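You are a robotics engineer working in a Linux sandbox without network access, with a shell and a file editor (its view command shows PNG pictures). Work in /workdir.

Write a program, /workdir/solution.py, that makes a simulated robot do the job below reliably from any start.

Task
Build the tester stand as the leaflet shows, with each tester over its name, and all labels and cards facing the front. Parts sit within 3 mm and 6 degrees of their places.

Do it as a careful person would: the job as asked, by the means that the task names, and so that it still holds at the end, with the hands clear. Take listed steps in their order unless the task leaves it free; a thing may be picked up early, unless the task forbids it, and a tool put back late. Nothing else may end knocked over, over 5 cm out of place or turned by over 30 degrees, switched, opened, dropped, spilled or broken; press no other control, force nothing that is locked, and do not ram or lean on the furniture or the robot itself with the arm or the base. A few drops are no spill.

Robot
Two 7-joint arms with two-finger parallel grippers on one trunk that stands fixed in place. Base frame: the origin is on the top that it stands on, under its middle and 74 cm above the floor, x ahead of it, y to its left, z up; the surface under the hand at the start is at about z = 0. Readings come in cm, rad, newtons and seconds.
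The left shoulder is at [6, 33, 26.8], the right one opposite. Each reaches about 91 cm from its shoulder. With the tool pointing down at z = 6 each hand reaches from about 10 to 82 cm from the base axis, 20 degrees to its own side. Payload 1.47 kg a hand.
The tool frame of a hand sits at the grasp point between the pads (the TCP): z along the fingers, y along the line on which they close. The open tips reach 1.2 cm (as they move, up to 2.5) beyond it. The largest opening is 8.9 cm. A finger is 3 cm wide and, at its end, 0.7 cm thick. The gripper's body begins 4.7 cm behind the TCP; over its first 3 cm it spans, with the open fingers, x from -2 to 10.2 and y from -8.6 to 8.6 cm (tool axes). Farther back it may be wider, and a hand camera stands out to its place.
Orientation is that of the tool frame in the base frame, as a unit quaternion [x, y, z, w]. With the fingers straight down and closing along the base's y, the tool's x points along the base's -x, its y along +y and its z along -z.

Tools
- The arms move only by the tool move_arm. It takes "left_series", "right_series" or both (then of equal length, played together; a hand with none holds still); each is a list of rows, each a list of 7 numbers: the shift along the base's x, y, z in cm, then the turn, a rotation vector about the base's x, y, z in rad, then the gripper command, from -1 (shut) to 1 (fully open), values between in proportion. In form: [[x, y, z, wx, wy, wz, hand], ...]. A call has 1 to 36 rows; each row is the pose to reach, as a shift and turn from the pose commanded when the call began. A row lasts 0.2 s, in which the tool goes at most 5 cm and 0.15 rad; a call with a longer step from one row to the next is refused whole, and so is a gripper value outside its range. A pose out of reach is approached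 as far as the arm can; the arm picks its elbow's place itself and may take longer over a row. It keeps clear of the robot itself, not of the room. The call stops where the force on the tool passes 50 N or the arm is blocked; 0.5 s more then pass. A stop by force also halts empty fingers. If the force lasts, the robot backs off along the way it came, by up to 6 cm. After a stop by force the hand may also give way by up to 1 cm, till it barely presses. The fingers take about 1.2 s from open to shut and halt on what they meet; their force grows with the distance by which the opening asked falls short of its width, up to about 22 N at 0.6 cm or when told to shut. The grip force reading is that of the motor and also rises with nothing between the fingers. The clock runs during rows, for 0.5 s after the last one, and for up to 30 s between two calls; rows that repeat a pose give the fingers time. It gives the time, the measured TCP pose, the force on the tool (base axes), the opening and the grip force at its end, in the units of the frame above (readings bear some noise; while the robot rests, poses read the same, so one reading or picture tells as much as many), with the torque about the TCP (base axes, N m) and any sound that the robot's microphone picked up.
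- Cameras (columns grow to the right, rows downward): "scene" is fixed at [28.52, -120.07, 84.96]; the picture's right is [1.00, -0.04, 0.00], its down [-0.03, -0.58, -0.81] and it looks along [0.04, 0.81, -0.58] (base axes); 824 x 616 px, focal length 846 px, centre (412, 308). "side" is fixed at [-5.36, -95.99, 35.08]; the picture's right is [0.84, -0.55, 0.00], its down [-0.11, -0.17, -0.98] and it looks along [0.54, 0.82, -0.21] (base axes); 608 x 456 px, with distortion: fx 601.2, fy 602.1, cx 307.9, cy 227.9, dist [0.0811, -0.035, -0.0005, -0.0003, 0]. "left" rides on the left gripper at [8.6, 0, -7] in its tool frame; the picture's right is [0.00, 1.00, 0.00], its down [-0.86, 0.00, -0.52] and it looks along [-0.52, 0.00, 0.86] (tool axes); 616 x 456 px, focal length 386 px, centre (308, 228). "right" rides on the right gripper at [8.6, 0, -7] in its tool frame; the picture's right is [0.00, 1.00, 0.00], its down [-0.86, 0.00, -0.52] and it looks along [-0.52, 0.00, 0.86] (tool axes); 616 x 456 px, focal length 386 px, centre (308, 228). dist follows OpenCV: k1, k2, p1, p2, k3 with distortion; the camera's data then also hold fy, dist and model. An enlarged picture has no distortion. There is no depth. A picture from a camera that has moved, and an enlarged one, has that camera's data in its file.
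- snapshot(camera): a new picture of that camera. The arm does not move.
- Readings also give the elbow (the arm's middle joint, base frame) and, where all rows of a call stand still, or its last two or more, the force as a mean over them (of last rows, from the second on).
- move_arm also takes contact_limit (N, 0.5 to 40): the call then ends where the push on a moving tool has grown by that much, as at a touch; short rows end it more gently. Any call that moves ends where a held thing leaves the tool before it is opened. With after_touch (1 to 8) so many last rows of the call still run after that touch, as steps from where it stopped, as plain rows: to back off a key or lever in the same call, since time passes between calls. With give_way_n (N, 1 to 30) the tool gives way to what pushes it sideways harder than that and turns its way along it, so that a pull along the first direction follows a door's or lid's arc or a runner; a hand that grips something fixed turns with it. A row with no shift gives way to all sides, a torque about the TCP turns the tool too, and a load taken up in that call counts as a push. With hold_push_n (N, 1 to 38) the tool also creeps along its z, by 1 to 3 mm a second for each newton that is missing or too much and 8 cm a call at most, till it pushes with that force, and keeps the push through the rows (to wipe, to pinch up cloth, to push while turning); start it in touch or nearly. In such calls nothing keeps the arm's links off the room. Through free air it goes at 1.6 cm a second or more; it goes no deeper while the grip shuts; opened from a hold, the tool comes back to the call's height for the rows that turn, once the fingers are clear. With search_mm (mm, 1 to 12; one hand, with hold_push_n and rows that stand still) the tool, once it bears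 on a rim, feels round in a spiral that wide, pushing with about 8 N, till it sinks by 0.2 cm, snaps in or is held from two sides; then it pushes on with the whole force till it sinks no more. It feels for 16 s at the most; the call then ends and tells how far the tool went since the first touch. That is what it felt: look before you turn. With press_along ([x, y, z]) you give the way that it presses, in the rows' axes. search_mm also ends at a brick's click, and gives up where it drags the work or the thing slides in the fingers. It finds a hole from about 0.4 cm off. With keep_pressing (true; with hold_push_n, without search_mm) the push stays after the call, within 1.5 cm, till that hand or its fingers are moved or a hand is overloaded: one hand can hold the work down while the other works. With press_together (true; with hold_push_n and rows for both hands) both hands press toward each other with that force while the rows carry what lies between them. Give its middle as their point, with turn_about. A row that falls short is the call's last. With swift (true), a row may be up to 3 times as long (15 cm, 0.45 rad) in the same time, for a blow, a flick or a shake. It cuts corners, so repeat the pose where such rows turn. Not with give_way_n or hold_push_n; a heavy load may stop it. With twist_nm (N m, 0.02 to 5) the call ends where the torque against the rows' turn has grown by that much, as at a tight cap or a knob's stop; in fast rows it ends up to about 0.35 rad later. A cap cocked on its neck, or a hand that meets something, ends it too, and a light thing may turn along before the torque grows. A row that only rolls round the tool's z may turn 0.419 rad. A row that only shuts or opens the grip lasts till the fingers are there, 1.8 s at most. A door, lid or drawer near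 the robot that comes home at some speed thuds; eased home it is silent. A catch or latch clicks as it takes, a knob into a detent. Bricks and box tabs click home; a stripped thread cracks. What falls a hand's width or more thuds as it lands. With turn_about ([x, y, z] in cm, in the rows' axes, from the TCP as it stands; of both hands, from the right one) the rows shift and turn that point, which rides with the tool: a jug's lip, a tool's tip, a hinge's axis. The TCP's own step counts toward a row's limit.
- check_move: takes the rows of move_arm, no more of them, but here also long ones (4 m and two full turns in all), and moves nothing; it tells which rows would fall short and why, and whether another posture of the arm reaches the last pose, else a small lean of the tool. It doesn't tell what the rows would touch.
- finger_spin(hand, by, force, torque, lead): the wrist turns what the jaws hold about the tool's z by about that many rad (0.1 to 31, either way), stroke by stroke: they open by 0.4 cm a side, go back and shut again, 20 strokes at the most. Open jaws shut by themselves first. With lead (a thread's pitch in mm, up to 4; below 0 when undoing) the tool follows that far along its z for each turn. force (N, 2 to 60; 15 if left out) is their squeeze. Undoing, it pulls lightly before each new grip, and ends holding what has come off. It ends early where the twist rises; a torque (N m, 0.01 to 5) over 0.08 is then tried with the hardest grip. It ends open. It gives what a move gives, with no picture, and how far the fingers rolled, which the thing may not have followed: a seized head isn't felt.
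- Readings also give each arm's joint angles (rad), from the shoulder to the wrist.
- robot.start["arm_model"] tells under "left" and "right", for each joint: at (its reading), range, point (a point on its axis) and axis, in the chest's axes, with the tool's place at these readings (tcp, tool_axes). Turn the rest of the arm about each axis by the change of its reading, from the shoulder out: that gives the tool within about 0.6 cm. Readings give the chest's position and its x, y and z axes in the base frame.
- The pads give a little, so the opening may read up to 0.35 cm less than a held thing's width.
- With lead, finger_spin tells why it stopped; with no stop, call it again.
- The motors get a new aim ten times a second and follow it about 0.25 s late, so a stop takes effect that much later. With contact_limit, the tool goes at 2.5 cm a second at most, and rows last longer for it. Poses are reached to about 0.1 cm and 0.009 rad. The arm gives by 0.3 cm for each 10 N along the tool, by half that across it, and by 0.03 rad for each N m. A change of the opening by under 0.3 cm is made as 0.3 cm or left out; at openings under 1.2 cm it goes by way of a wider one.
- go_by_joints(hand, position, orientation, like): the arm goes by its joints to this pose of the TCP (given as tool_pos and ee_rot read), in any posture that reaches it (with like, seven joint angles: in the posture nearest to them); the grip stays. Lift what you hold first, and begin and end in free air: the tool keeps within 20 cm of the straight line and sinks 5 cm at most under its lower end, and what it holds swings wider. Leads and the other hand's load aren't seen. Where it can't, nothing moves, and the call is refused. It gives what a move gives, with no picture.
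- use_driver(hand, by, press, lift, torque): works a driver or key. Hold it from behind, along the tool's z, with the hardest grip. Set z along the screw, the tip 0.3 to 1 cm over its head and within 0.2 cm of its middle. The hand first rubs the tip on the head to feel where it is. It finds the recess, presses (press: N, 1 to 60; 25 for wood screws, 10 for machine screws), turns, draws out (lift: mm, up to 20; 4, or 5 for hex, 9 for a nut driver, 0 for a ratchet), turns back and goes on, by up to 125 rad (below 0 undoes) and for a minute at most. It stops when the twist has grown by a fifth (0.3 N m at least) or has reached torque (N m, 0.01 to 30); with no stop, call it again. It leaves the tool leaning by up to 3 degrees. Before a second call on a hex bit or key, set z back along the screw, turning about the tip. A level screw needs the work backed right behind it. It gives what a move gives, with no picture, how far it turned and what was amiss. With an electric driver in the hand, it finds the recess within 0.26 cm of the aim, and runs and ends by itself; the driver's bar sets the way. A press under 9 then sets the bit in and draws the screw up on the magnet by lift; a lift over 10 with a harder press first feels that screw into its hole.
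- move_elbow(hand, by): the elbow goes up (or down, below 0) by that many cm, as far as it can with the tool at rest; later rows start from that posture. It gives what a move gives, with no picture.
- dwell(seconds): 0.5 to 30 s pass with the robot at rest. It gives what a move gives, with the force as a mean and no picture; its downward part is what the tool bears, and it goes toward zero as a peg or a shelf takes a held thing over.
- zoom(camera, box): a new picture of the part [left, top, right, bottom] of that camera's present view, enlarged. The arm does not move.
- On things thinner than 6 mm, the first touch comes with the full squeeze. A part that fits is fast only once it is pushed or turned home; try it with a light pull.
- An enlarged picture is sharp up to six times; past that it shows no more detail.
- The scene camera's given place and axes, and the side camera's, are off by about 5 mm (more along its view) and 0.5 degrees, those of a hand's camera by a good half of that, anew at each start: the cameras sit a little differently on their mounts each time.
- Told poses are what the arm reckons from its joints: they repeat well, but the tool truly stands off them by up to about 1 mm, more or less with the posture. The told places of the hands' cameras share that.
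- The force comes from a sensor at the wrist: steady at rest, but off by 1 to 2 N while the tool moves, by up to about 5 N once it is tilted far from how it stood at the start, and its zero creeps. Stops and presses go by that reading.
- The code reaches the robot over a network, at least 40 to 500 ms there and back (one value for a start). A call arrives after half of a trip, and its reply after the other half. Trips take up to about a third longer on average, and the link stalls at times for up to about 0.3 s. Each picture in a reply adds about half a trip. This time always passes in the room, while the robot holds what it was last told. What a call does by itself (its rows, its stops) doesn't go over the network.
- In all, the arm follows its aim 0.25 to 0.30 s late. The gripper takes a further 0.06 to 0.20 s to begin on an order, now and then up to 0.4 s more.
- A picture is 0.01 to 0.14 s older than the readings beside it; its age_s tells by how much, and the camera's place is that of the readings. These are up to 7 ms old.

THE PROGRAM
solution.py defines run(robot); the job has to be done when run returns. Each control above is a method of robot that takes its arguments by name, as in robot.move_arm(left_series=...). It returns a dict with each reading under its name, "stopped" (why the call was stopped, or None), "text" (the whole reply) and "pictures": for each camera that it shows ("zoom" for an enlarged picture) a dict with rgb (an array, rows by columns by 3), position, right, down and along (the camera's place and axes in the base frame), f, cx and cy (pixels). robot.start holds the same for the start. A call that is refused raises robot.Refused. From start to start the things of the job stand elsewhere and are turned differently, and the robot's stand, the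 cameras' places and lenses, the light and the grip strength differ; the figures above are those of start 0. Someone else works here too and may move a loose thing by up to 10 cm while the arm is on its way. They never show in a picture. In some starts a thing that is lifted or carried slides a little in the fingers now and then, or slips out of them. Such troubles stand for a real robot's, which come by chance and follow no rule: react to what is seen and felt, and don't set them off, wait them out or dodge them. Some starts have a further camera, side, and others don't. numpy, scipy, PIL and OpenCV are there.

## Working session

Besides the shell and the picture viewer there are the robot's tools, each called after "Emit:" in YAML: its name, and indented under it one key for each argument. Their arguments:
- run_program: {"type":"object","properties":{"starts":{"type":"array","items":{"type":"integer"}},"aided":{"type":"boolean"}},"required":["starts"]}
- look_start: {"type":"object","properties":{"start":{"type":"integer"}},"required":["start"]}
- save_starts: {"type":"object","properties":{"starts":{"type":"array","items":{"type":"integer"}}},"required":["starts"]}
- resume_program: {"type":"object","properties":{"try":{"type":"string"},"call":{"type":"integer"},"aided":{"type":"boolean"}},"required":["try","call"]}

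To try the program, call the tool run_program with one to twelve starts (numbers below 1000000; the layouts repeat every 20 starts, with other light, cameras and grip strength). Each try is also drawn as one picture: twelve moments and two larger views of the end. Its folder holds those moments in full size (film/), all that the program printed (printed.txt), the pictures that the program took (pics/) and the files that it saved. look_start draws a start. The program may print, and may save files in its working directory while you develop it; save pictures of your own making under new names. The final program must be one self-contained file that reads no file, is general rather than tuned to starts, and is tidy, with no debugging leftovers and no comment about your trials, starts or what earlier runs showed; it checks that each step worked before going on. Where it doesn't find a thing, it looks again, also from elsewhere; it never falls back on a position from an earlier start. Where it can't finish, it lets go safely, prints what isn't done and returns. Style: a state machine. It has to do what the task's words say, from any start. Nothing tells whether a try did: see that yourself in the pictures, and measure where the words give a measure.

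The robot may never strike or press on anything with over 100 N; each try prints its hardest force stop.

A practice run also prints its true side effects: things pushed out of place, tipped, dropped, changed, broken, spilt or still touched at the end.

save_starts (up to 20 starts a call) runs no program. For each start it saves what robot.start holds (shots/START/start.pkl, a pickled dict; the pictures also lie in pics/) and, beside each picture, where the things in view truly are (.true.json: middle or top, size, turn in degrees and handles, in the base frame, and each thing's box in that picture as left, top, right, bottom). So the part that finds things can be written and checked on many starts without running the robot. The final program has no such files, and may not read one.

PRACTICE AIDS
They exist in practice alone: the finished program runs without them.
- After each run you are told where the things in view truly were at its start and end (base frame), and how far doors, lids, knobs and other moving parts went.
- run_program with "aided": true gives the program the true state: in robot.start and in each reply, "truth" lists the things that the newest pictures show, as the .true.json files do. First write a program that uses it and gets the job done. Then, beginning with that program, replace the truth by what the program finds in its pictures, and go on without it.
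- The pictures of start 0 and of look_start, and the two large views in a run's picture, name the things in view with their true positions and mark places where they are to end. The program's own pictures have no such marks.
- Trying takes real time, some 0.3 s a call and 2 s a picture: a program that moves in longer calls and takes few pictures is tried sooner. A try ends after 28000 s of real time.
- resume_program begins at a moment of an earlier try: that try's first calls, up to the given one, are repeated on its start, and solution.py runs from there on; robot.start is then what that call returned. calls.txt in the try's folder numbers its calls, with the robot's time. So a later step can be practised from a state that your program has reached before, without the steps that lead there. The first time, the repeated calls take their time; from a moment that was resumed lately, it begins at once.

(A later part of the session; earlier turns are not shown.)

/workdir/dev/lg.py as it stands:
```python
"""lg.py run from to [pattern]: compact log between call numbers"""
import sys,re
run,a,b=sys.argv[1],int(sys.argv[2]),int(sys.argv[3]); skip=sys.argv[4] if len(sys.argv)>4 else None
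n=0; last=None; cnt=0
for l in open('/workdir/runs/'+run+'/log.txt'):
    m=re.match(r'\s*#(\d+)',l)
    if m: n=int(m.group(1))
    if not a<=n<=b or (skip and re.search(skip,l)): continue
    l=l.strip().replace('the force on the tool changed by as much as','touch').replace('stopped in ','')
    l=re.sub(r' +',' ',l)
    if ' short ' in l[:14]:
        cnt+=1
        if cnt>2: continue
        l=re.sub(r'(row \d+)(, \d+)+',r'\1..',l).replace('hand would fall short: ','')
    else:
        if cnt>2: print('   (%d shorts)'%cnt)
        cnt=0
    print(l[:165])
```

```bash
cd /workdir && cat src/j_eyes.py src/i_move.py
```

```text
# ---------------------------------------------------------------- looking

DOUBTFUL, CLUTTERED, SEEN, FOUND, FAIR, SURE = 0.5, 0.58, 0.65, 0.75, 0.82, 0.9
MOUNT_ERROR = [0.3, 0.3, 0.6, 0.3, 0.3, 0.3]
ARM_ERROR = [0.05, 0.05, 0.05, 0.07, 0.07, 0.07]
ARMS_APART = [0.1, 0.1, 0.1, 0.12, 0.12, 0.12]
SOCKETED = [0.1, 0.1, 0.04, 0.4, 0.4, 1.0]
STANDING = [1.0, 1.0, 0.04, 0.2, 0.2, 10]
LYING = [1.0, 1.0, 0.06, 1.0, 1.0, 10]
RESTING = [1.0, 1.0, 0.3, 4, 4, 10]
TUMBLED = [0.5, 0.5, 0.5, 8, 8, 8]
STAND_ERROR, STAND_PLAY = [0.3, 0.3, 0.1, 0.15, 0.15, 1.0], [0.1, 0.1, 0.03, 0.05, 0.05, 1.0]
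SEAT_PLAY = [0.03, 0.03, 0.02, 0.3, 0.3, 0.5]
SLOT_PLAY, SLOT_LEAN = [0.1, 0.03, 0.02, 1.0, 0.3, 0.5], 4.0
MATE_ERROR = [0.1, 0.1, 0.05, 1.0, 1.0, 1.0]
WIDE, NARROW = (1.0, 0.6, 0.3, 0.15, 0.1), (0.3, 0.15, 0.1)
SAGS = (0.0, 0.5, 1.0, 1.5, 2.0, 2.5)
SWINGS = (-6, 6, -14, 14, -25, 25)


def nearer_first(place):
    return SIDES if place[1] > 0 else SIDES[::-1]


class Eyes:
    """Keeps the poses of the things true to what the hands' cameras show."""

    def __init__(self, rig, kit, mover):
        self.rig, self.kit, self.mover = rig, kit, mover

    def picture(self, side, thing, margin=2.0, error=None):
        return self.rig.close_up(side, carry(thing.T, thing.corners), margin, error)

    def settle(self, thing, views, spread, reaches):
        """Fits a thing to pictures, of which the last is trusted most."""
        free = {thing: spread, **{view.error: (ARM_ERROR, view.told) for view in views[:-1]}}
        free.update({view.error: (MOUNT_ERROR, view.told) for view in views if view.mount.white is None})
        for view in views:
            view.error.T = np.eye(4)
        fit(views, [thing], free, reaches, self.kit.things(thing))

    def ways_to_rest(self, thing):
        """How a thing may rest near its pose, the most bound first: each a pose and its likely error."""
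        ways = [(socket @ spin(EZ, 180 * (socket[:3, 0] @ thing.T[:3, 0] < 0)), SOCKETED)
                for socket in self.kit.sockets(thing) if apart(socket, thing.T)[0] < 1.0 and not thing.fallen]
        about = pose(thing.middle())
        ways.append((self.kit.laid_flat(thing, thing.T), (LYING, about) if thing.fallen else STANDING))
        return ways + [(thing.T, (TUMBLED if thing.fallen else RESTING, about))] * isinstance(thing, Part)

    def best_rest(self, thing, views, rating):
        """Gives a thing the pose nearby that explains the pictures best. Returns its rating."""
        best, kept = 0.0, [(thing, thing.T)]
        for (thing.T, spread), reaches in itertools.product(self.ways_to_rest(thing), (NARROW, WIDE)):
            self.settle(thing, views, spread, reaches)
            score = rating()
            if score > best + 0.03 and self.kit.has_room(thing):
                best, kept = score, [(holder, holder.T) for holder in (thing, *(view.error for view in views))]
            if best > SURE:
                break
        for holder, T in kept:
            holder.T = T
        return best

    def track(self, side, thing, least=SEEN):
        """Refines a thing's pose from where the hand is. Returns whether it is about where it was thought."""
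        view, before, others = self.picture(side, thing), thing.T, self.kit.things(thing)
        for views in [thing.views[-2:] + [view]] + [[view]] * bool(thing.views):
            score = self.best_rest(thing, views, lambda: min(support([v], thing, others) for v in views))
            enough = least if has_colours([view], thing, others) else SURE
            if score > enough and thing.displacement(before, thing.T) < 1.0:
                thing.views = views
                self.kit.follow_stand()
                return True
            thing.T = before
        return False

    def overlook(self, sides, at, azimuth=0.0, elevation=72.0):
        """Brings the camera of one of the sides over a place. Returns that side, or None."""
        at = np.array([at[0], at[1], 3.0])
        merit = bearing_merit(at, azimuth, elevation)
        return next((side for side in sides if self.mover.look(side, at, 42, merit)), None)

    def scan(self, sides, at, thing=None):
        """Pictures of a place from three directions, enlarged if they are to show one thing."""
        posted = (self.overlook(sides, at, *bearing) for bearing in ((-55, 58), (55, 58), (0, 72)))
        return [self.picture(side, thing) if thing else self.rig.snapshot(side) for side in posted if side]

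    def inspect(self, part):
        """Measures a fallen part closely and tells its pose from those that look like it."""
        views, others, seen = self.scan(nearer_first(part.middle()), part.middle(), part), self.kit.things(part), []
        for part.T in [part.T @ turn for turn in (np.eye(4), *part.lookalikes)]:
            self.best_rest(part, views, lambda: support(views, part, others))
            seen.append((evidence(views, part, others), part.T))
        part.T = max(seen, key=lambda entry: entry[0])[1]
        self.best_rest(part, views, lambda: support(views, part, others))
        part.views = [view for view in views if support([view], part, others) > FOUND]
        if len(part.views) < 2:
            part.known = False
            raise Trouble(f"it is not clear how the {part.name} lies")

    def weigh(self, thing, views):
        """How well pictures show a thing near its pose, and those that do; in doubt a closer look decides.

        From above a card looks like a slot, so it is in doubt till its printed front has been seen.
        """
        others, side = self.kit.things(thing), views[-1].side
        score = self.best_rest(thing, views, lambda: support(views, thing, others, least=0.45))
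        if score < DOUBTFUL or not (self.face(side, thing) if thing.is_card else has_colours(views, thing, others)):
            return 0.0, []
        if score < SURE or thing.is_card:
            close = self.picture(side, thing)
            if is_clear(close, thing, others):
                wide, views = views, views + [close]
                score = self.best_rest(thing, views, lambda: np.average(
                    [support(wide, thing, others, least=0.45), support([close], thing, others)], weights=(1, 2)))
            if thing.is_card and not (has_colours([close], thing, others) and shows_print(close, thing, others)):
                return 0.0, []
        return score, [view for view in views if support([view], thing, others, least=0.45) > FOUND]

    def search(self, thing, views, near):
        """Looks for a thing in pictures of a place: in its sockets, standing, fallen. Returns whether it is there."""
        kit, before = self.kit, thing.T
        free = [T for T in kit.sockets(thing) if all(apart(T, part.T)[0] > 1 for part in kit.things(thing))]
        best, best_pose, best_views = 0.0, None, []
        upright = FOUND if isinstance(thing, Part) else CLUTTERED
        for tries, least, enough in ((free, SEEN, SEEN), (guesses(views, thing, kit, near, False), upright, SURE),
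                                     (guesses(views, thing, kit, near, True), FOUND, SURE)):
            for thing.T in itertools.islice(tries, 8):
                score, showing = self.weigh(thing, views)
                if score > max(best, least):
                    best, best_pose, best_views = score, thing.T, showing
                if best > enough:
                    break
            if best > min(enough, FAIR):
                break
        if best_pose is None:
            thing.T = before
            return False
        thing.T, thing.views, thing.known = best_pose, best_views, True
        if isinstance(thing, Part) and thing.displacement(before, thing.T) > 0.6:
            thing.on_stand = None
        kit.follow_stand()
        return True

    def has_strayed(self, thing, views):
        """Whether the pictures show the place of a thing well, and show that it is not there."""
        others = self.kit.things(thing)
        clear = [view for view in views if view.mount.white is not None and is_clear(view, thing, others)]
        return bool(clear) and (support(clear, thing, others, 0.3) < 0.45 or not has_colours(clear, thing, others))

    def take_stock(self, sides, at, *but):
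        """Looks a place over and finds anew what has strayed there. Returns the pictures."""
        views = self.scan(sides, at)
        for thing in self.kit.things(*but):
            if self.has_strayed(thing, views):
                self.search(thing, views, thing.middle())
        return views

    def hunt(self, thing, near, sides=None):
        """Searches for a thing around a place, and then all over the table."""
        thing.known = False
        everywhere = [np.array([27.0, y, 0]) for y in (-28, 0, 28)]
        for place in [near] + sorted(everywhere, key=lambda place: abs(place[1] - near[1])):
            views = self.take_stock(sides or nearer_first(place), place)
            if views and self.search(thing, views, place):
                return views
        raise Trouble(f"the {thing.name} is not to be seen")

    def find(self, thing, sides=None):
        """Finds a thing where it was, or else wherever it is."""
        near = thing.middle() if thing.known else self.kit.likely_place(thing)
        side = thing.known and self.overlook(sides or nearer_first(near), near)
        if not (side and self.track(side, thing)):
            self.hunt(thing, near, sides)

    def find_scenery(self):
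        """Finds what stands behind the work, so that the hands may go nearer to it."""
        for thing in self.kit.scenery:
            if not thing.known:
                place = self.kit.likely_place(thing)
                views = self.scan(nearer_first(place), place)
                if views:
                    self.search(thing, views, place)

    def calibrate(self, side):
        """Finds how a camera sits on its hand, from views of the stand from several sides."""
        stand, mount, views = self.kit.stand, self.rig.mount[side], []
        middle = carry(stand.T, EZ * STAND_TOP)
        for azimuth, elevation, distance in ((0, 82, 34), (-75, 58, 35), (0, 50, 38), (75, 58, 35)):
            if self.mover.look(side, middle, distance, bearing_merit(middle, azimuth, elevation)):
                views.append(self.picture(side, stand, 1.5))
        for errors, reaches in (({}, WIDE), ({view.error: (ARM_ERROR, view.told) for view in views}, NARROW[1:])):
            stand.T = levelled(stand.T, 0.0)
            fit(views, [stand], {stand: [1.0, 1.0, 0.03, 0.02, 0.02, 3.0], mount: MOUNT_ERROR, **errors}, reaches)
        if len(views) < 3 or min(support([view], stand) for view in views) < SEEN:
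            return False
        plain = carry(stand.T, list(itertools.product((-7, -4, 4, 7), (-3, 3), [STAND_TOP])))
        mount.white = np.median(np.vstack([sample(view.rgb, view.project(plain)[0]) for view in views]), axis=0)
        stand.views = []
        return True

    def face(self, side, part):
        """Brings a camera to where it sees a card's front or a tester's face well. Returns whether it could."""
        others = self.kit.things(part)

        def merit(eye):
            ray = unit(carry(inverse(part.T), eye) - EZ * part.height / 2)
            points = carry(part.T, part.label_points(-np.sign(ray[1]), 3))
            hidden = np.any([thing.hides(points.reshape(-1, 3), eye, 0.3) for thing in others], axis=0)
            return -np.inf if part.is_card and ray[1] > -0.15 else 6 * abs(ray[1]) * (1 - 1.5 * hidden.mean())
        return self.mover.look(side, part.middle(), 38, merit)

    def read_label(self, part):
        """Turns a part's frame so that its front is the printed face. Returns whether it could tell."""
        seen = False
        for side in nearer_first(part.middle()):
            if self.face(side, part) and self.track(side, part):
                seen, printed = True, shows_print(part.views[-1], part, self.kit.things(part))
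                if printed is not None:
                    from_front = carry(inverse(part.T), part.views[-1].eye)[1] < 0
                    part.T = part.T @ spin(EZ, 0 if printed == from_front else 180)
                    return True
        if not seen:
            part.known = False
            raise Trouble(f"the {part.name} is not seen from its face")
        return False

    def watch_seat(self, watcher, part, azimuth):
        """Brings the free hand's camera to where it sees a part over its seat. Returns whether it could."""
        stand = self.kit.stand
        mouth = carry(stand.T @ part.seat, EZ * (part.depth + 1))
        keys = carry(raised(stand.T @ part.seat, part.depth + 0.3), part.corners[::2] * [1.05, 1.05, 0])
        blockers = self.kit.things(part, stand, *self.kit.posts) + [self.mover.hand(other(watcher))]
        outward = -np.sign(self.rig.shoulder[watcher][1])
        bearing = bearing_merit(mouth, heading(stand.T) + 90 + outward * (90 - azimuth), 40)

        def merit(eye):
            return bearing(eye) - 4 * np.any([thing.hides(keys, eye, 0.1) for thing in blockers], axis=0).mean()
        return self.mover.look(watcher, mouth, 40, merit)

    def seat_pictures(self, side, part):
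        """Pictures of a part and its seat from one place: a wide one and close ones of what has to meet."""
        error, stand = Placed(), self.kit.stand
        mouth = raised(stand.T @ part.seat, part.depth)
        groups = np.split(part.corners[::2], 2 if part is self.kit.header else 1)
        whole = np.vstack([carry(part.T, part.corners), carry(stand.T, stand.corners)])
        return [self.rig.close_up(side, whole, 1.0, error)] + [
            self.rig.close_up(side, np.vstack([carry(part.T, group), carry(mouth, group)]), 3.0, error)
            for group in groups]

    def fit_load(self, tool, load, views):
        """Finds how a part lies in the fingers, where it may have slid. Returns whether it is there."""
        part, others = load.part, self.kit.things(load.part)
        sagged = [raised(tool @ load.gripped, -sag) for sag in SAGS]
        tries = [(*load.pinched(tool, T), NARROW) for T in [tool @ load.held, *sagged]]
        score = best_fit(views, part, tries, others, 0.96)
        if score < FAIR:
            tips = tool @ shift(z=finger_tip(load.grasp.width) - 1)
            swung = [tips @ spin(EY, swing) @ inverse(tips) @ T for swing in (0, *SWINGS) for T in sagged[::2]]
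            tries = [(*load.pinched(tool, part.T), NARROW[2:])] + [(*load.pinched(tool, T), WIDE[1:]) for T in swung]
            score = best_fit(views, part, tries, others, FAIR)
        if score < SEEN:
            part.T = tool @ load.held
        load.held = inverse(tool) @ part.T
        return score >= SEEN

    def check_load(self, side, load):
        """Looks whether a hand still holds its part, and how."""
        tool = self.rig.tool(side)
        load.part.T = tool @ load.held
        return self.fit_load(tool, load, [self.picture(side, load.part, 3.0)])

    def measure_load(self, side, load, azimuths):
        """Measures a held part against the stand with both hands' cameras. Returns whether both were seen."""
        kit, rig, part, stand = self.kit, self.rig, load.part, self.kit.stand
        tool = rig.tool(side)
        part.T, stand.T = tool @ load.held, levelled(stand.T, 0.0)
        watched = [view for azimuth in azimuths if self.watch_seat(other(side), part, azimuth)
                   for view in self.seat_pictures(other(side), part)]
        views = watched + self.seat_pictures(side, part)
        free = {stand: STAND_ERROR, **{view.error: (ARMS_APART, view.told) for view in watched}}
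        mates = [mate for mate in kit.mates(part) if mate.seated]
        fit(views, [stand], free, WIDE, kit.things(stand))
        kit.follow_stand()
        if support(views, stand, kit.things(stand)) < SEEN:
            stand.known = False
            raise Trouble("the stand has moved")
        if not self.fit_load(tool, load, views):
            return False
        part.T, free[part] = load.pinched(tool, part.T)
        free.update({mate: MATE_ERROR for mate in mates})
        fit(views, [stand, part, *mates], free, NARROW[1:], kit.things())
        for mate in mates:
            mate.on_stand = inverse(stand.T) @ mate.T
        kit.follow_stand()
        load.held, stand.views = inverse(tool) @ part.T, []
        return True

    def measure_seated(self, parts, views):
        """Measures parts that stand in their seats. Returns those that the pictures show there."""
        kit, stand = self.kit, self.kit.stand
        free = {stand: STAND_PLAY, **{view.error: (ARMS_APART, view.told) for view in views}}
        fit(views, [stand], free, NARROW, kit.things(stand))
        kit.follow_stand()
        return [part for part in parts if self.fit_seated(part, views) > SEEN]

    def fit_seated(self, part, views):
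        """Fits a part within the play of its seat, unless the pictures clearly show it elsewhere."""
        seat, others = self.kit.seat_line(part, part.T), self.kit.things(part)
        leans = (0, -SLOT_LEAN, SLOT_LEAN) if part is self.kit.ticket else (0,)
        play = SLOT_PLAY if part is self.kit.ticket else SEAT_PLAY
        snug = best_fit(views, part, [(seat @ spin(EX, lean), play, NARROW) for lean in leans], others, SURE)
        if snug < FAIR:
            in_seat = part.T
            loose = best_fit(views, part, [(seat, RESTING, WIDE)], others, SURE)
            if loose > snug + 0.2 and part.T[2, 3] > seat[2, 3] - 0.15:
                return loose
            part.T = in_seat
        return snug

    def front_pictures(self, parts):
        """Pictures of the stand and of parts on it, from the front left and the front right."""
        stand, views = self.kit.stand, []
        middle = carry(stand.T, EZ * 7)
        for side, azimuth in zip(SIDES, (-28, 28)):
            if self.mover.look(side, middle, 44, bearing_merit(middle, heading(stand.T) + 90 + azimuth, 42)):
                error = Placed()
                views += [self.picture(side, thing, 2.5, error) for thing in (stand, *parts)]
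        return views


# ---------------------------------------------------------------- getting about

LOOK_FLOOR = 20.0


def bearing_merit(target, azimuth, elevation):
    """Rates a camera's place by how nearly it lies in a direction from the target (azimuth 0: in front)."""
    wanted = carry(spin(EZ, azimuth) @ spin(EY, elevation), -EX)
    return lambda eye: -np.degrees(np.arccos(np.clip(unit(eye - target) @ wanted, -1, 1))) / 15


class Mover:
    """Takes the hands along planned routes, the idle one out of the other's way."""

    def __init__(self, rig, planner):
        self.rig, self.planner = rig, planner
        self.working = None

    def hand(self, side):
        return Thing("hand", gripper_shape(self.rig.width(side), True), self.rig.tool(side))

    def go(self, side, end, load=None, roll=None):
        """Returns whether there was a way, and if a roll is given, one that leaves the wrist so."""
        legs = self.free_route(side, end, load, roll)
        if not legs and self.idles_about(other(side)):
            self.park(other(side))
            legs = self.free_route(side, end, load, roll)
        stopped = legs and self.rig.follow(side, legs, GENTLE if load else BRISK)
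        if stopped and stopped != FELL_SHORT:
            raise Trouble(f"the {side} hand was stopped on its way: {stopped}")
        return bool(legs) and not stopped

    def free_route(self, side, end, load, roll):
        for legs, after in self.planner.routes_from_here(side, end, load):
            if (roll is None or abs(after - roll) < 180) and self.passes_other_hand(side, legs, load):
                if self.rig.reaches(side, legs):
                    return legs
        return None

    def idles_about(self, side):
        return self.working != side and not self.rig.in_home_posture(side)

    def make_room(self, side, legs):
        """Returns whether the working arm can follow the legs, if need be after parking the other one."""
        if self.idles_about(other(side)) and not self.rig.reaches(side, legs):
            self.park(other(side))
        return self.rig.reaches(side, legs)

    def passes_other_hand(self, side, legs, load):
        points = gripper_skin(round(self.rig.width(side), 1), 3.0)
        if load:
            points = np.vstack([points, carry(load.held, load.part.corners)])
        swept = np.vstack([carry(T, points) for leg in legs for T in leg.even(4, 15)])
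        hand, room = self.hand(other(side)), 8.0 if self.idles_about(other(side)) else 3.0
        return hand.shape.distance(carry(inverse(hand.T), swept)).min() > room

    def go_home(self, side):
        """Returns whether there was a way."""
        rig, home = self.rig, self.rig.home(side)
        if apart(rig.tool(side), home)[0] < 3:
            return True
        legs = next((legs for legs, _ in self.planner.routes_from_here(side, home) if rig.reaches(side, legs)), None)
        return bool(legs) and not rig.follow(side, legs)

    def park(self, side):
        """Brings an arm home, if need be after the other one, or else by its joints from high above the work."""
        rig = self.rig
        if not (self.go_home(side) or self.working != other(side) and self.go_home(other(side)) and self.go_home(side)):
            here = rig.tool(side)
            rig.follow(side, [Leg(here, raised(here, max(0.0, 36 - here[2, 3])))])
        if not rig.in_home_posture(side):
            if rig.tool(side)[2, 3] < 28:
                raise Trouble(f"the {side} hand can't rise")
            rig.take_home_posture(side)

    def vantages(self, side, target, distance, merit):
        """Tool poses, well above the work, from which the camera has the target in its middle."""
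        planner, found = self.planner, []
        obstacles = planner.kit.obstacles() + [self.hand(other(side))] * (self.working == other(side))
        for yaw, lean in itertools.product(range(-135, 136, 15), (-30, -15, 0, 10, 20, 30)):
            tool = self.rig.viewpoint(side, target, distance, yaw, lean, 4)
            eye = carry(tool, self.rig.on_tool[side][:3, 3])
            cost = planner.stretch_cost(side, tool) + abs(yaw) / 400 - merit(eye)
            if cost < np.inf:
                found.append((cost, tool))
        for _, tool in sorted(found, key=lambda entry: entry[0]):
            points = carry(tool, gripper_skin(round(self.rig.width(side), 1), 3.0))
            if points[:, 2].min() > LOOK_FLOOR and clearance(points, obstacles, 5.0) > 3.5:
                yield tool

    def look(self, side, target, distance, merit):
        """Brings a camera to the best place that it can reach. Returns whether it reached any."""
        return any(self.go(side, tool) for tool in itertools.islice(self.vantages(side, target, distance, merit), 8))

    def nudge(self, side, target):
        """Corrects the tool's pose finely: a small lift on the way frees the joints of their friction."""
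        here = self.rig.tool(side)
        way = Leg(raised(here, 0.3), raised(target, 0.4)).even(1.0, 3)
        stopped = self.rig.play(side, way + [way[-1], raised(target, 0.15), target, target])
        if stopped:
            raise Trouble(f"the {side} hand was stopped in a small move: {stopped}")
```

```bash
cd /workdir && python3 dev/lg.py 044_start14 420 475 "ink"
```

```text
#422 measure_seated plinth -> True [23.82 0.15 1.69] y-99.7 t0.1 err [0.02 0.05 0.09] dyaw -179.7 sup [0.93, 0.98, 0.98, 0.99]
#422 measure_seated stand -> False [23.96 0.14 0.08] y-99.8 t0.1 err [-0.04 0.05 0.08] dyaw 0.2 sup [0.95, 0.93, 0.95, 0.96]
on stand [0.02 0.05 0.01 0.08 0.09 0.06]
#422 t=708 rt=420 CHOOSE plinth
#422 t=708 rt=420 LOCATE night lotion
#428 track night lotion right -> True [ 31.55 -28.18 0.61] y100.8 t0.1 err [0.06 0.02 0.01] dyaw 179.8 sup [0.99]
#432 track night lotion right -> True [ 31.51 -28.22 0.63] y100.8 t0.1 err [ 0.02 -0.02 0.03] dyaw 179.8 sup [1.0]
*** SHIFT stand for night lotion [ 3.3 -0.8 0. ]
#432 t=728 rt=427 MAKE_PLAN night lotion
#438 short left row 9 (row 9: the arm would meet the other arm; short by 1.9 cm and 0.0 rad; another posture of the arm reaches the last p
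#439 short left row 9.. (row 9: the arm would meet the other arm; short by 4.8 cm and 0.0 rad; another posture of the arm reaches the la
plan left cost 1.1 w 4.0 yaw 11>2 lean 15 final
#440 t=735 rt=432 APPROACH night lotion
#444 track night lotion left -> True [ 31.49 -28.2 0.64] y-79.4 t0.1 err [0. 0. 0.04] dyaw -0.4 sup [1.0]
#445 t=746 rt=436 TAKE night lotion
#447 move_arm left [31.31, -28.23, 7.56] F [-0.1, -0.3, 0.0] w 5.81
#448 track night lotion left -> True [ 31.54 -28.2 0.67] y-79.5 t0.1 err [ 0.04 -0. 0.07] dyaw -0.5 sup [1.0]
width 4.03 held-nominal [0.02 0.01 0.05 0.03 0.17 0.24]
#451 t=759 rt=440 LIFT night lotion
#452 move_arm left [31.34, -28.18, 10.85] F [0.0, -0.2, -1.0] w 4.03
#454 check_load night lotion left -> True [ 31.51 -28.15 3.88] y-79.3 t0.1 err [0. 0.04 0.08] dyaw -0.3 sup [1.0]
#454 t=763 rt=442 CARRY night lotion
#455 short left row 2 (row 2: the arm would meet the other arm; short by 1.7 cm and 0.0 rad; another posture of the arm reaches the last p
#456 short left row 2.. (row 2: the arm would meet the other arm; short by 4.7 cm and 0.0 rad; another posture of the arm reaches the las
#459 move_arm left [27.75, -0.81, 22.03] F [3.3, 0.9, 2.3] w 4.03 row 8 (left hand): the force on the tool passed its limit at 70
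TROUBLE the left hand was stopped on its way: row 8 (left hand): the force on the tool passed its limit at 70 N (the readings are from after the stop); the commanded
#459 t=775 rt=447 RECOVER night lotion
#460 check_load night lotion left -> True [27.89 -0.79 15.1 ] y-87.9 t4.0 err [-0.47 -0.01 0.09] dyaw 0.1 ttilt 7 sup [0.75]
#460 t=775 rt=450 CARRY night lotion
#462 move_arm left [28.12, -0.9, 21.99] F [1.4, 1.2, 3.1] w 4.03 row 5 (left hand): the force on the tool passed its limit at 69
TROUBLE the left hand was stopped on its way: row 5 (left hand): the force on the tool passed its limit at 69 N (the readings are from after the stop); the commanded
#462 t=779 rt=452 RECOVER night lotion
#463 check_load night lotion left -> True [28.13 -0.86 15.1 ] y-88.8 t3.4 err [-0.48 -0.09 0.19] dyaw -0.8 ttilt 6 sup [0.76]
#464 move_arm left [28.12, -0.9, 21.99] F [1.4, 0.7, 3.0] w 4.03
#464 t=782 rt=455 CARRY night lotion
#466 move_arm left [28.1, -0.9, 21.91] F [2.1, 0.8, 2.8] w 4.03 row 14 (left hand): the force on the tool passed its limit at 63
TROUBLE the left hand was stopped on its way: row 14 (left hand): the force on the tool passed its limit at 63 N (the readings are from after the stop); the commande
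#466 t=786 rt=457 RECOVER night lotion
#467 check_load night lotion left -> True [28.33 -0.59 15. ] y-86.5 t5.2 err [-0.29 -0.03 0.17] dyaw 0.5 ttilt 6 sup [0.77]
#468 move_arm left [28.03, -0.9, 21.91] F [2.1, -1.5, 0.6] w 4.03
#468 t=789 rt=460 CARRY night lotion
#470 move_arm left [28.14, -0.87, 21.89] F [2.5, 0.7, 1.7] w 4.03 row 15 (left hand): the force on the tool passed its limit at 63
TROUBLE the left hand was stopped on its way: row 15 (left hand): the force on the tool passed its limit at 63 N (the readings are from after the stop); the commande
#470 t=793 rt=463 RECOVER night lotion
#471 check_load night lotion left -> True [28.14 -0.74 14.99] y-86.5 t3.9 err [-0.32 -0. 0.18] dyaw 1.5 ttilt 6 sup [0.77]
#472 move_arm left [28.14, -0.88, 21.9] F [2.4, 0.3, 0.1] w 4.03
```

```bash
cd /workdir && cat src/h_plan.py
```

```text
# ---------------------------------------------------------------- planning

TIGHT, ROOMY = 0.3, 1.5
HOVER_GAP = 0.5
CARRY_GAP, SAG = 3.2, 1.5
OVER_TESTERS = 12.5
RELAY_COST, FAILURE_COST = 2.0, 0.5
SPOT_PITCH = 4.5
WIDE_BERTH, ELBOW_ROOM = 36.0, 16.0
BARRED = np.full(2, np.inf)
GRIP_ERROR, CARD_GRIP_ERROR = [0.3, 0.08, 0.3, 0.7, 3.0, 2.0], [0.3, 0.03, 0.3, 0.25, 3.0, 0.3]


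def clearance(points, things, enough=3.0):
    """The least distance from the points to the table and the things, up to enough."""
    least = min(enough, points[:, 2].min())
    low, high = points.min(axis=0) - enough, points.max(axis=0) + enough
    for thing in things:
        corners = carry(thing.T, thing.corners)
        if np.all(corners.max(axis=0) > low) and np.all(corners.min(axis=0) < high):
            local = carry(inverse(thing.T), points)
            local = local[box_distance(local, *thing.shape.bounds) < least]
            if len(local):
                least = min(least, thing.shape.distance(local).min())
    return least


def approach_clearance(tool, opening, things):
    """How near the gripper comes to anything as it goes straight down to the tool pose."""
    points = carry(tool, gripper_skin(opening))
    points = points[points[:, 2] < 23]
    least = clearance(points, things)
    for lift in (1.5, 3, 5, 7.5, 10, 13):
        if least > 0:
            least = min(least, clearance(points + EZ * lift, things))
    return least


def summit(legs):
    return max(leg.end[2, 3] for leg in legs)


def effort(legs):
    return summit(legs) + 0.1 * sum(apart(leg.start, leg.end)[0] for leg in legs)


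def points_down(tool):
    return tool[2, 2] < -0.45 and abs(tool[2, 1]) < 0.72


@dataclass
class Load:
    """A part in a hand: its pose in the tool frame now and when it was gripped, and where it was taken from."""
    part: Part
    grasp: Grasp
    held: np.ndarray
    gripped: np.ndarray
    origin: np.ndarray
    setbacks: int = 0

    def pinched(self, tool, T):
        """The pose near a given one that the pads allow the part, with its likely error; a card lies flat on them."""
        if not self.part.is_card:
            return T, (GRIP_ERROR, tool)
        held = inverse(tool) @ T
        held = turn_onto(held[:3, 1], EY * np.sign(held[1, 1])) @ held
        return tool @ shift(y=-held[1, 3]) @ held, (CARD_GRIP_ERROR, tool)


@dataclass
class Plan:
    """Which hand takes a part from a pose, how, and where it sets it down.

    That is its seat, or else a place from which one of the sequels can take it there.
    """
    part: Part
    side: str
    grasp: Grasp
    start: np.ndarray
    goal: np.ndarray
    cost: float
    sequels: list = ()
    rehearsed: bool = False
    roll: float = None

    @property
    def final(self):
        return not self.sequels


def cheapest(plans):
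    return sorted((plan for plan in plans if plan.cost < np.inf), key=lambda plan: plan.cost)


class Planner:
    """Rates the hands' poses and finds the routes between them."""

    def __init__(self, rig, kit):
        self.rig, self.kit = rig, kit
        self.failures = []

    def note_failure(self, plan):
        self.failures.append((plan.side, plan.start @ plan.grasp.entry))

    def failure_costs(self, tool):
        """For each hand, what speaks against a grip at a pose because one like it has failed."""
        alike = [side for side, T in self.failures if np.all(np.less(apart(T, tool), (2.5, 12)))]
        return FAILURE_COST * (len(alike) + np.array([alike.count(side) for side in SIDES]))

    def stretch_cost(self, side, tool):
        """Grows where the arm is too folded or too stretched for a pose."""
        wrist = carry(tool, -EZ * WRIST)
        distance = np.linalg.norm(wrist - self.rig.shoulder[side])
        columns = np.array([shoulder[:2] for shoulder in self.rig.shoulder.values()])
        gap = np.linalg.norm(carry(tool, gripper_skin(3.0, 3.0))[:, None, :2] - columns, axis=-1).min()
        if not 17 < distance < 71 or gap < 5.5:
            return np.inf
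        across = np.linalg.norm(wrist - self.rig.shoulder[other(side)])
        return (max(0, 28 - distance) / 5 + max(0, distance - 62) / 5 + max(0, 9 - gap) / 3 + max(0, 19 - across) / 4
                + max(0, abs(self.easy_roll(side, tool)) - 160) / 50)

    def easy_roll(self, side, tool):
        """The wrist's roll at a pose with the elbow up; it is at its ends with the camera toward the elbow."""
        reach = carry(tool, -EZ * WRIST) - self.rig.shoulder[side]
        forearm = np.degrees(np.arctan2(reach[1], reach[0])) - 15 * np.sign(self.rig.shoulder[side][1])
        return wrapped(180 + self.rig.roll_sign[side] * (hand_yaw(tool) - forearm))

    def turns(self, side, start, end, roll):
        """The ways to turn from start to end, each with the wrist's roll after it, the likeliest first."""
        easy = self.easy_roll(side, end)
        nearest = wrapped(hand_yaw(end) - hand_yaw(start))
        options = []
        for turn in (nearest, nearest - 360, nearest + 360):
            rough = roll + self.rig.roll_sign[side] * turn
            options.append((turn, rough + wrapped(easy - rough)))
        return sorted((option for option in options if abs(option[1]) < 215),
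                      key=lambda option: abs(option[0]) + 12 * max(0, abs(option[1]) - 170))

    def route(self, start, end, turn, opening, load, lane=(-np.inf, np.inf)):
        """Up, across within a lane (a range of x) and down again.

        It runs as low as leaves room for the hand and for its load, even if that sags.
        """
        hand, things = gripper_skin(round(opening, 1), 1.5), self.kit.obstacles(load and load.part)

        def room_at(T):
            cargo = [carry(raised(T, -sag) @ load.held, load.part.skin) for sag in (0, SAG)] if load else []
            return clearance(np.vstack([carry(T, hand), *cargo]), things)

        room = ROOMY if load else min(ROOMY, room_at(start) - 0.05, room_at(end) - 0.05)
        for level in np.arange(min(start[2, 3], end[2, 3]), 55, 1.5):
            risen = [raised(T, max(0.0, level - T[2, 3])) for T in (start, end)]
            middle = Leg(*(shift(np.clip(T[0, 3], *lane) - T[0, 3]) @ T for T in risen), turn)
            across = [Leg(risen[0], middle.start), middle, Leg(middle.end, risen[1])]
            if all(room_at(T) >= room for leg in across for T in leg.even(1.5, 7)):
                break
            room = ROOMY
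        legs = [Leg(start, risen[0]), *across, Leg(risen[1], end)]
        return [leg for leg in legs if leg is middle or apart(leg.start, leg.end)[0] > 0.05]

    def routes(self, side, start, end, roll, opening, load=None):
        """The ways from start to end, the likeliest first, each with the wrist's roll after it.

        A load is rather taken round the front of tall things than over them.
        """
        turns = self.turns(side, start, end, roll)
        for turn, after in turns:
            ways = [self.route(start, end, turn, opening, load)]
            if load and summit(ways[0]) > max(start[2, 3], end[2, 3]) + 3:
                ways += [self.route(start, end, turn, opening, load, (-np.inf, end[0, 3] - gap)) for gap in (3, 6, 9)]
            yield from ((legs, after) for legs in sorted(ways, key=effort))
        for turn, after in turns if min(start[0, 3], end[0, 3]) < WIDE_BERTH - 5 else ():
            yield self.route(start, end, turn, opening, load, (WIDE_BERTH, np.inf)), after

    def routes_from_here(self, side, end, load=None):
        return self.routes(side, self.rig.tool(side), end, self.rig.roll(side), self.rig.width(side), load)

    def lift_height(self, part, T):
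        """How far a part has to rise from a pose to be clear of a holder, socket or pocket there."""
        skin = carry(T, part.skin)
        for lift in np.arange(CARRY_GAP, 14, 0.5):
            if clearance(skin + EZ * (lift - SAG), self.kit.things(part)) > ROOMY:
                return lift
        return CARRY_GAP + part.depth

    def hover(self, part, T, grasp):
        """The pose above a grasp at which the fingers are clear of the part and of any tester beside it."""
        tool = T @ grasp.entry
        tips = carry(tool, gripper_skin(grasp.approach_opening, 1.5))[:, 2].min()
        return raised(tool, max(carry(T, part.corners)[:, 2].max() + 2.5, OVER_TESTERS) - tips)

    def tool_costs(self, tool, width, opening, things):
        """For each hand, how awkward it is to grip or let go at a pose, and to come and go there."""
        if not points_down(tool):
            return BARRED
        costs = np.array([self.stretch_cost(side, tool) for side in SIDES])
        costs += 3 * abs(tool[2, 1]) + max(0, 135 - tilt(tool)) / 8
        eye = carry(tool, self.rig.on_tool[SIDES[0]][:3, 3])
        if costs.min() == np.inf or any(thing.hides(tool[None, :3, 3], eye, 0.0)[0] for thing in things):
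            return BARRED
        room = min(approach_clearance(tool, opening, things), clearance(carry(tool, gripper_skin(width)), things),
                   clearance(carry(tool, wrist_skin()), set(things) - {self.kit.trunk}) - 1.0)
        return costs + 2.5 * max(0, 1.0 - room) if room > TIGHT else BARRED

    def plans(self, part, relays):
        """All ways to get a part to its seat or nearer to it, the best first, given the relays that it has had."""
        ways = Ways(self, part, RELAY_COST * (1 + 2 * relays))
        yield from ways.roomy_plans()
        yield from ways.cramped_plans()
        for blocker in ways.blockers():
            yield from Ways(self, blocker, RELAY_COST, keep_off=part.middle()).cramped_plans()
        yield from ways.drag_plans()

    def workable(self, plan):
        """Whether the arms, from where they are, can go through a plan and on from there to the seat."""
        if not plan.rehearsed:
            plan.rehearsed, plan.roll = True, self.rehearse(plan)
        return plan.roll is not None and (plan.final or any(map(self.workable, plan.sequels)))

    def rehearse(self, plan):
        """The wrist's roll over the part from which its arm can go through the whole of a plan, or None."""
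        rig, part, side, grasp = self.rig, plan.part, plan.side, plan.grasp
        hover, take = self.hover(part, plan.start, grasp), plan.start @ grasp.entry
        lifted = raised(take, self.lift_height(part, plan.start))
        put = raised(plan.goal, plan.final * part.drop) @ grasp.tool
        above = raised(plan.goal, CARRY_GAP + plan.final * part.depth) @ grasp.tool
        load, tried = Load(part, grasp, inverse(grasp.tool), inverse(grasp.tool), plan.start), set()
        for legs, roll in self.routes(side, rig.tool(side), hover, rig.roll(side), grasp.approach_opening):
            legs += [Leg(hover, take), Leg(take, lifted)]
            if roll not in tried and rig.reaches(side, legs):
                tried.add(roll)
                if any(rig.reaches(side, legs + onward + [Leg(above, put)])
                       for onward, _ in self.routes(side, lifted, above, roll, grasp.width, load)):
                    return roll
        return None


class Ways:
    """The ways in which one part may get to its seat.

    It goes there straight, or by way of stops on the table, each of which costs a fee: one at which it
    stands and, before that, one at which it lies. No stop is near the place to keep off.
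    """

    def __init__(self, planner, part, fee, keep_off=None):
        self.planner, self.kit, self.part, self.fee, self.keep_off = planner, planner.kit, part, fee, keep_off
        self.things, self.costs = self.kit.obstacles(part), {}
        self.holds = part.grasps + part.low_grasps * part.fallen
        self.upright = [grasp for grasp in self.holds if points_down(grasp.tool)]

    def tool_costs(self, tool, width, opening):
        key = tool.tobytes(), opening
        if key not in self.costs:
            self.costs[key] = self.planner.tool_costs(tool, width, opening, self.things)
        return self.costs[key]

    def take_costs(self, T, grasp):
        tool = T @ grasp.entry
        costs = self.tool_costs(tool, grasp.width, grasp.approach_opening)
        askew = grasp.roll or abs(tool[2, 1]) > 0.1 and not isinstance(grasp, Touch)
        if costs.min() == np.inf or askew and not self.straddles(T, grasp):
            return BARRED
        return costs + self.planner.failure_costs(tool)

    def straddles(self, T, grasp):
        """Whether both fingers come down beside the part, and far enough."""
        tool, part = T @ grasp.entry, Thing(self.part.name, self.part.shape, T)
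        tips = carry(tool, [(0, way * grasp.width / 2, finger_tip(grasp.width)) for way in (1, -1)])
        return (tips[:, 2].max() < carry(T, part.corners)[:, 2].max() - 0.35
                and approach_clearance(tool, grasp.approach_opening, [part]) > 0.2)

    def put_costs(self, T, grasp):
        return self.tool_costs(T @ grasp.tool, grasp.width, grasp.release_opening)

    def alike(self, T):
        return [T] + [T @ upended(self.part.height)] * (self.part.reversible and self.part.fallen)

    def takes(self, T, holds):
        """The grasps with which the part can be taken from a pose, each with the costs for both hands."""
        found = [(start, grasp, grasp.cost + self.take_costs(start, grasp))
                 for start, grasp in itertools.product(self.alike(T), holds)]
        return sorted((take for take in found if take[2].min() < np.inf), key=lambda take: take[2].min())

    def endings(self):
        """The grasps with which the part can be seated, each with the seat and the costs for both hands."""
        found = []
        for grasp, seat in itertools.product(self.upright, self.kit.seats(self.part)):
            costs = self.put_costs(raised(seat, self.part.drop), grasp)
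            if costs.min() < np.inf:
                found.append((grasp, seat, costs + grasp.cost + 0.5 * max(0, (seat @ grasp.tool)[0, 0] + 0.5)))
        return sorted(found, key=lambda ending: ending[2].min())

    def free_poses(self, attitude):
        """Poses, within the span of the boards, at which the part rests on one level top with room around it."""
        kit, part = self.kit, self.part
        span = np.vstack([carry(base.T, base.corners) for base in kit.things(*kit.parts)])
        rows = np.arange(span[:, 1].min() + 3, span[:, 1].max() - 2, SPOT_PITCH)
        for spot in itertools.product(np.arange(span[:, 0].max() - 3, 12, -SPOT_PITCH), rows):
            if self.keep_off is None or np.linalg.norm(self.keep_off[:2] - spot) > ELBOW_ROOM:
                T = kit.set_on_floor(part, shift(*spot) @ attitude @ shift(z=-part.height / 2))
                corners = carry(T, part.corners)
                floors = kit.floor(part, 0.8 * corners + 0.2 * corners.mean(axis=0))
                footprint = carry(T, part.skin) * (1, 1, 0) + EZ * (floors[0] + 1)
                if np.ptp(floors) == 0 and floors[0] < STAND_TOP and clearance(footprint, self.things) > 0.8:
                    yield T

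    def stops(self, attitudes, plans_from):
        """The best few stops for each attitude, each given as the best plans that lead on from it."""
        found = []
        for attitude in attitudes:
            options = [plans[:3] for plans in map(plans_from, self.free_poses(attitude)) if plans]
            found += sorted(options, key=lambda plans: plans[0].cost)[:6]
        return found

    def standing_stops(self):
        attitudes = [spin(EZ, turn) for turn in (-90, -135, -45, -180, 0) if self.part is not self.kit.header]
        return self.stops(attitudes, lambda T: self.seating([T], self.endings[:5]))

    def lying_stops(self):
        """Stops on a flank that a fallen part is near to having up, with its top not pointing away."""
        part, flanks = self.part, np.array(AXES[2:])
        nearness = flanks @ part.T[2, :3]
        ups = flanks[nearness > nearness.max() - 0.3]
        tipped = [pose(turn=[-EZ, np.cross(up, -EZ), up]) for up in ups if part.fallen and not part.is_card]
        attitudes = [spin(EZ, turn) @ T for T in tipped for turn in (0, -45, 45, -90, 90)]
        return self.stops(attitudes, lambda T: self.onward(T, self.standing_stops))

    def seating(self, starts, endings):
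        return cheapest(Plan(self.part, side, grasp, start, seat, cost)
                        for start, (grasp, seat, put) in itertools.product(starts, endings)
                        for side, cost in zip(SIDES, put + self.take_costs(start, grasp)))

    def relaying(self, T, holds, stops):
        """Plans that take the part to one of the stops, with the dozen best grasps that can."""
        options = (cheapest(Plan(self.part, side, grasp, start, sequels[0].start,
                                 self.fee + sequels[0].cost + cost / 2, sequels) for sequels in stops
                            for side, cost in zip(SIDES, take + self.put_costs(sequels[0].start, grasp)))
                   for start, grasp, take in (self.takes(T, holds) if stops else []))
        return cheapest(itertools.chain(*itertools.islice(filter(None, options), 12)))

    def onward(self, T, stops):
        return cheapest(self.seating(self.alike(T), self.endings) + self.relaying(T, self.upright, stops))

    def roomy_plans(self):
        T, limit = self.part.T, self.fee + 1 + min((put.min() for _, _, put in self.endings), default=0)
        yield from [plan for plan in self.onward(T, []) if plan.cost < limit][:8]
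        yield from self.onward(T, self.standing_stops)[:60]
        yield from self.relaying(T, self.holds, self.lying_stops)[:30]

    def cramped_plans(self):
        """Plans that take the part to a stop with any grasp at all."""
        holds = self.holds + [variant for grasp in self.holds for variant in grasp.cramped]
        upright = [grasp for grasp in holds if points_down(grasp.tool)]
        yield from self.relaying(self.part.T, upright, self.standing_stops)[:30]
        yield from self.relaying(self.part.T, holds, self.lying_stops)[:30]

    def blockers(self):
        """The loose parts that keep the hands from this one, those first that alone do so."""
        loose = [part for part in self.kit.parts if part in self.things and not part.is_card and not part.seated]
        fixed, groups = [thing for thing in self.things if thing not in loose], []
        for start, grasp in itertools.product(self.alike(self.part.T), self.holds):
            opening = grasp.cramped[0].approach_opening
            costs = functools.partial(self.planner.tool_costs, start @ grasp.tool, grasp.width, opening)
            if costs(fixed).min() < np.inf:
                groups.append([part for part in loose if costs([part]).min() == np.inf])
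        return dict.fromkeys(itertools.chain(*sorted(groups, key=len)))

    def drag_room(self, T):
        """Below 0 where the dragged part would do more than brush against something."""
        return clearance(carry(T, self.part.skin * (0.75, 0.75, 1)), self.things, 0.05)

    def drag_ways(self):
        """Straight and curved ways on which the part can be dragged, in steps of 1 cm."""
        part, least = self.part, self.drag_room(self.part.T) - 0.05
        for direction, swerve in itertools.product(range(0, 360, 30), (0, -1, 1, -3, 3, -7, 7)):
            along = (self.kit.stand.T @ spin(EZ, direction))[:3, 0] * (1, 1, 0)
            way = (pose(along * cm) @ turned(part.T, part.middle(), swerve * min(cm, 8)) for cm in range(1, 17))
            yield list(itertools.takewhile(lambda T: self.drag_room(T) > least, way))

    def drag_goals(self):
        """The poses that the part can be dragged to, those first at which it is easily gripped from above."""
        part, rated = self.part, []
        probes = [grasp for grasp in self.holds if tilt(self.kit.laid_flat(part, part.T) @ grasp.tool) > 170]
        for T in (T for way in self.drag_ways() for T in way[3::3]):
            flat = self.kit.laid_flat(part, T)
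            cost = min((grasp.cost + self.take_costs(flat, grasp).min() for grasp in probes), default=np.inf)
            if cost < np.inf and self.drag_room(flat) > 0:
                rated.append((cost + np.dot(apart(part.T, T), (0.2, 0.015)) + 2 * apart(T, flat)[0], T))
        return [T for _, T in sorted(rated, key=lambda entry: entry[0])]

    def drag_plans(self):
        """Plans that drag a low part out of a tight spot, to a pose from which there are plans for it."""
        part = self.part
        low = part.fallen and not part.is_card or part is self.kit.plinth
        touches = self.takes(part.T, list(part.touches()))[:8] if low else []
        for goal in self.drag_goals()[:12] if touches else ():
            flat, found = self.kit.laid_flat(part, goal), []
            sequels = self.onward(flat, self.standing_stops) + self.relaying(flat, self.holds, self.lying_stops)
            for start, touch, costs in touches if sequels else ():
                end = goal @ inverse(part.T) @ start
                way = Leg(start @ touch.tool, end @ touch.tool).even(3, 20)
                costs = costs + np.max([self.tool_costs(tool, touch.width, touch.width) for tool in way], axis=0)
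                found += [Plan(part, side, touch, start, end, cost, cheapest(sequels)[:6])
                          for side, cost in zip(SIDES, costs)]
            yield from cheapest(found)[:4]
```

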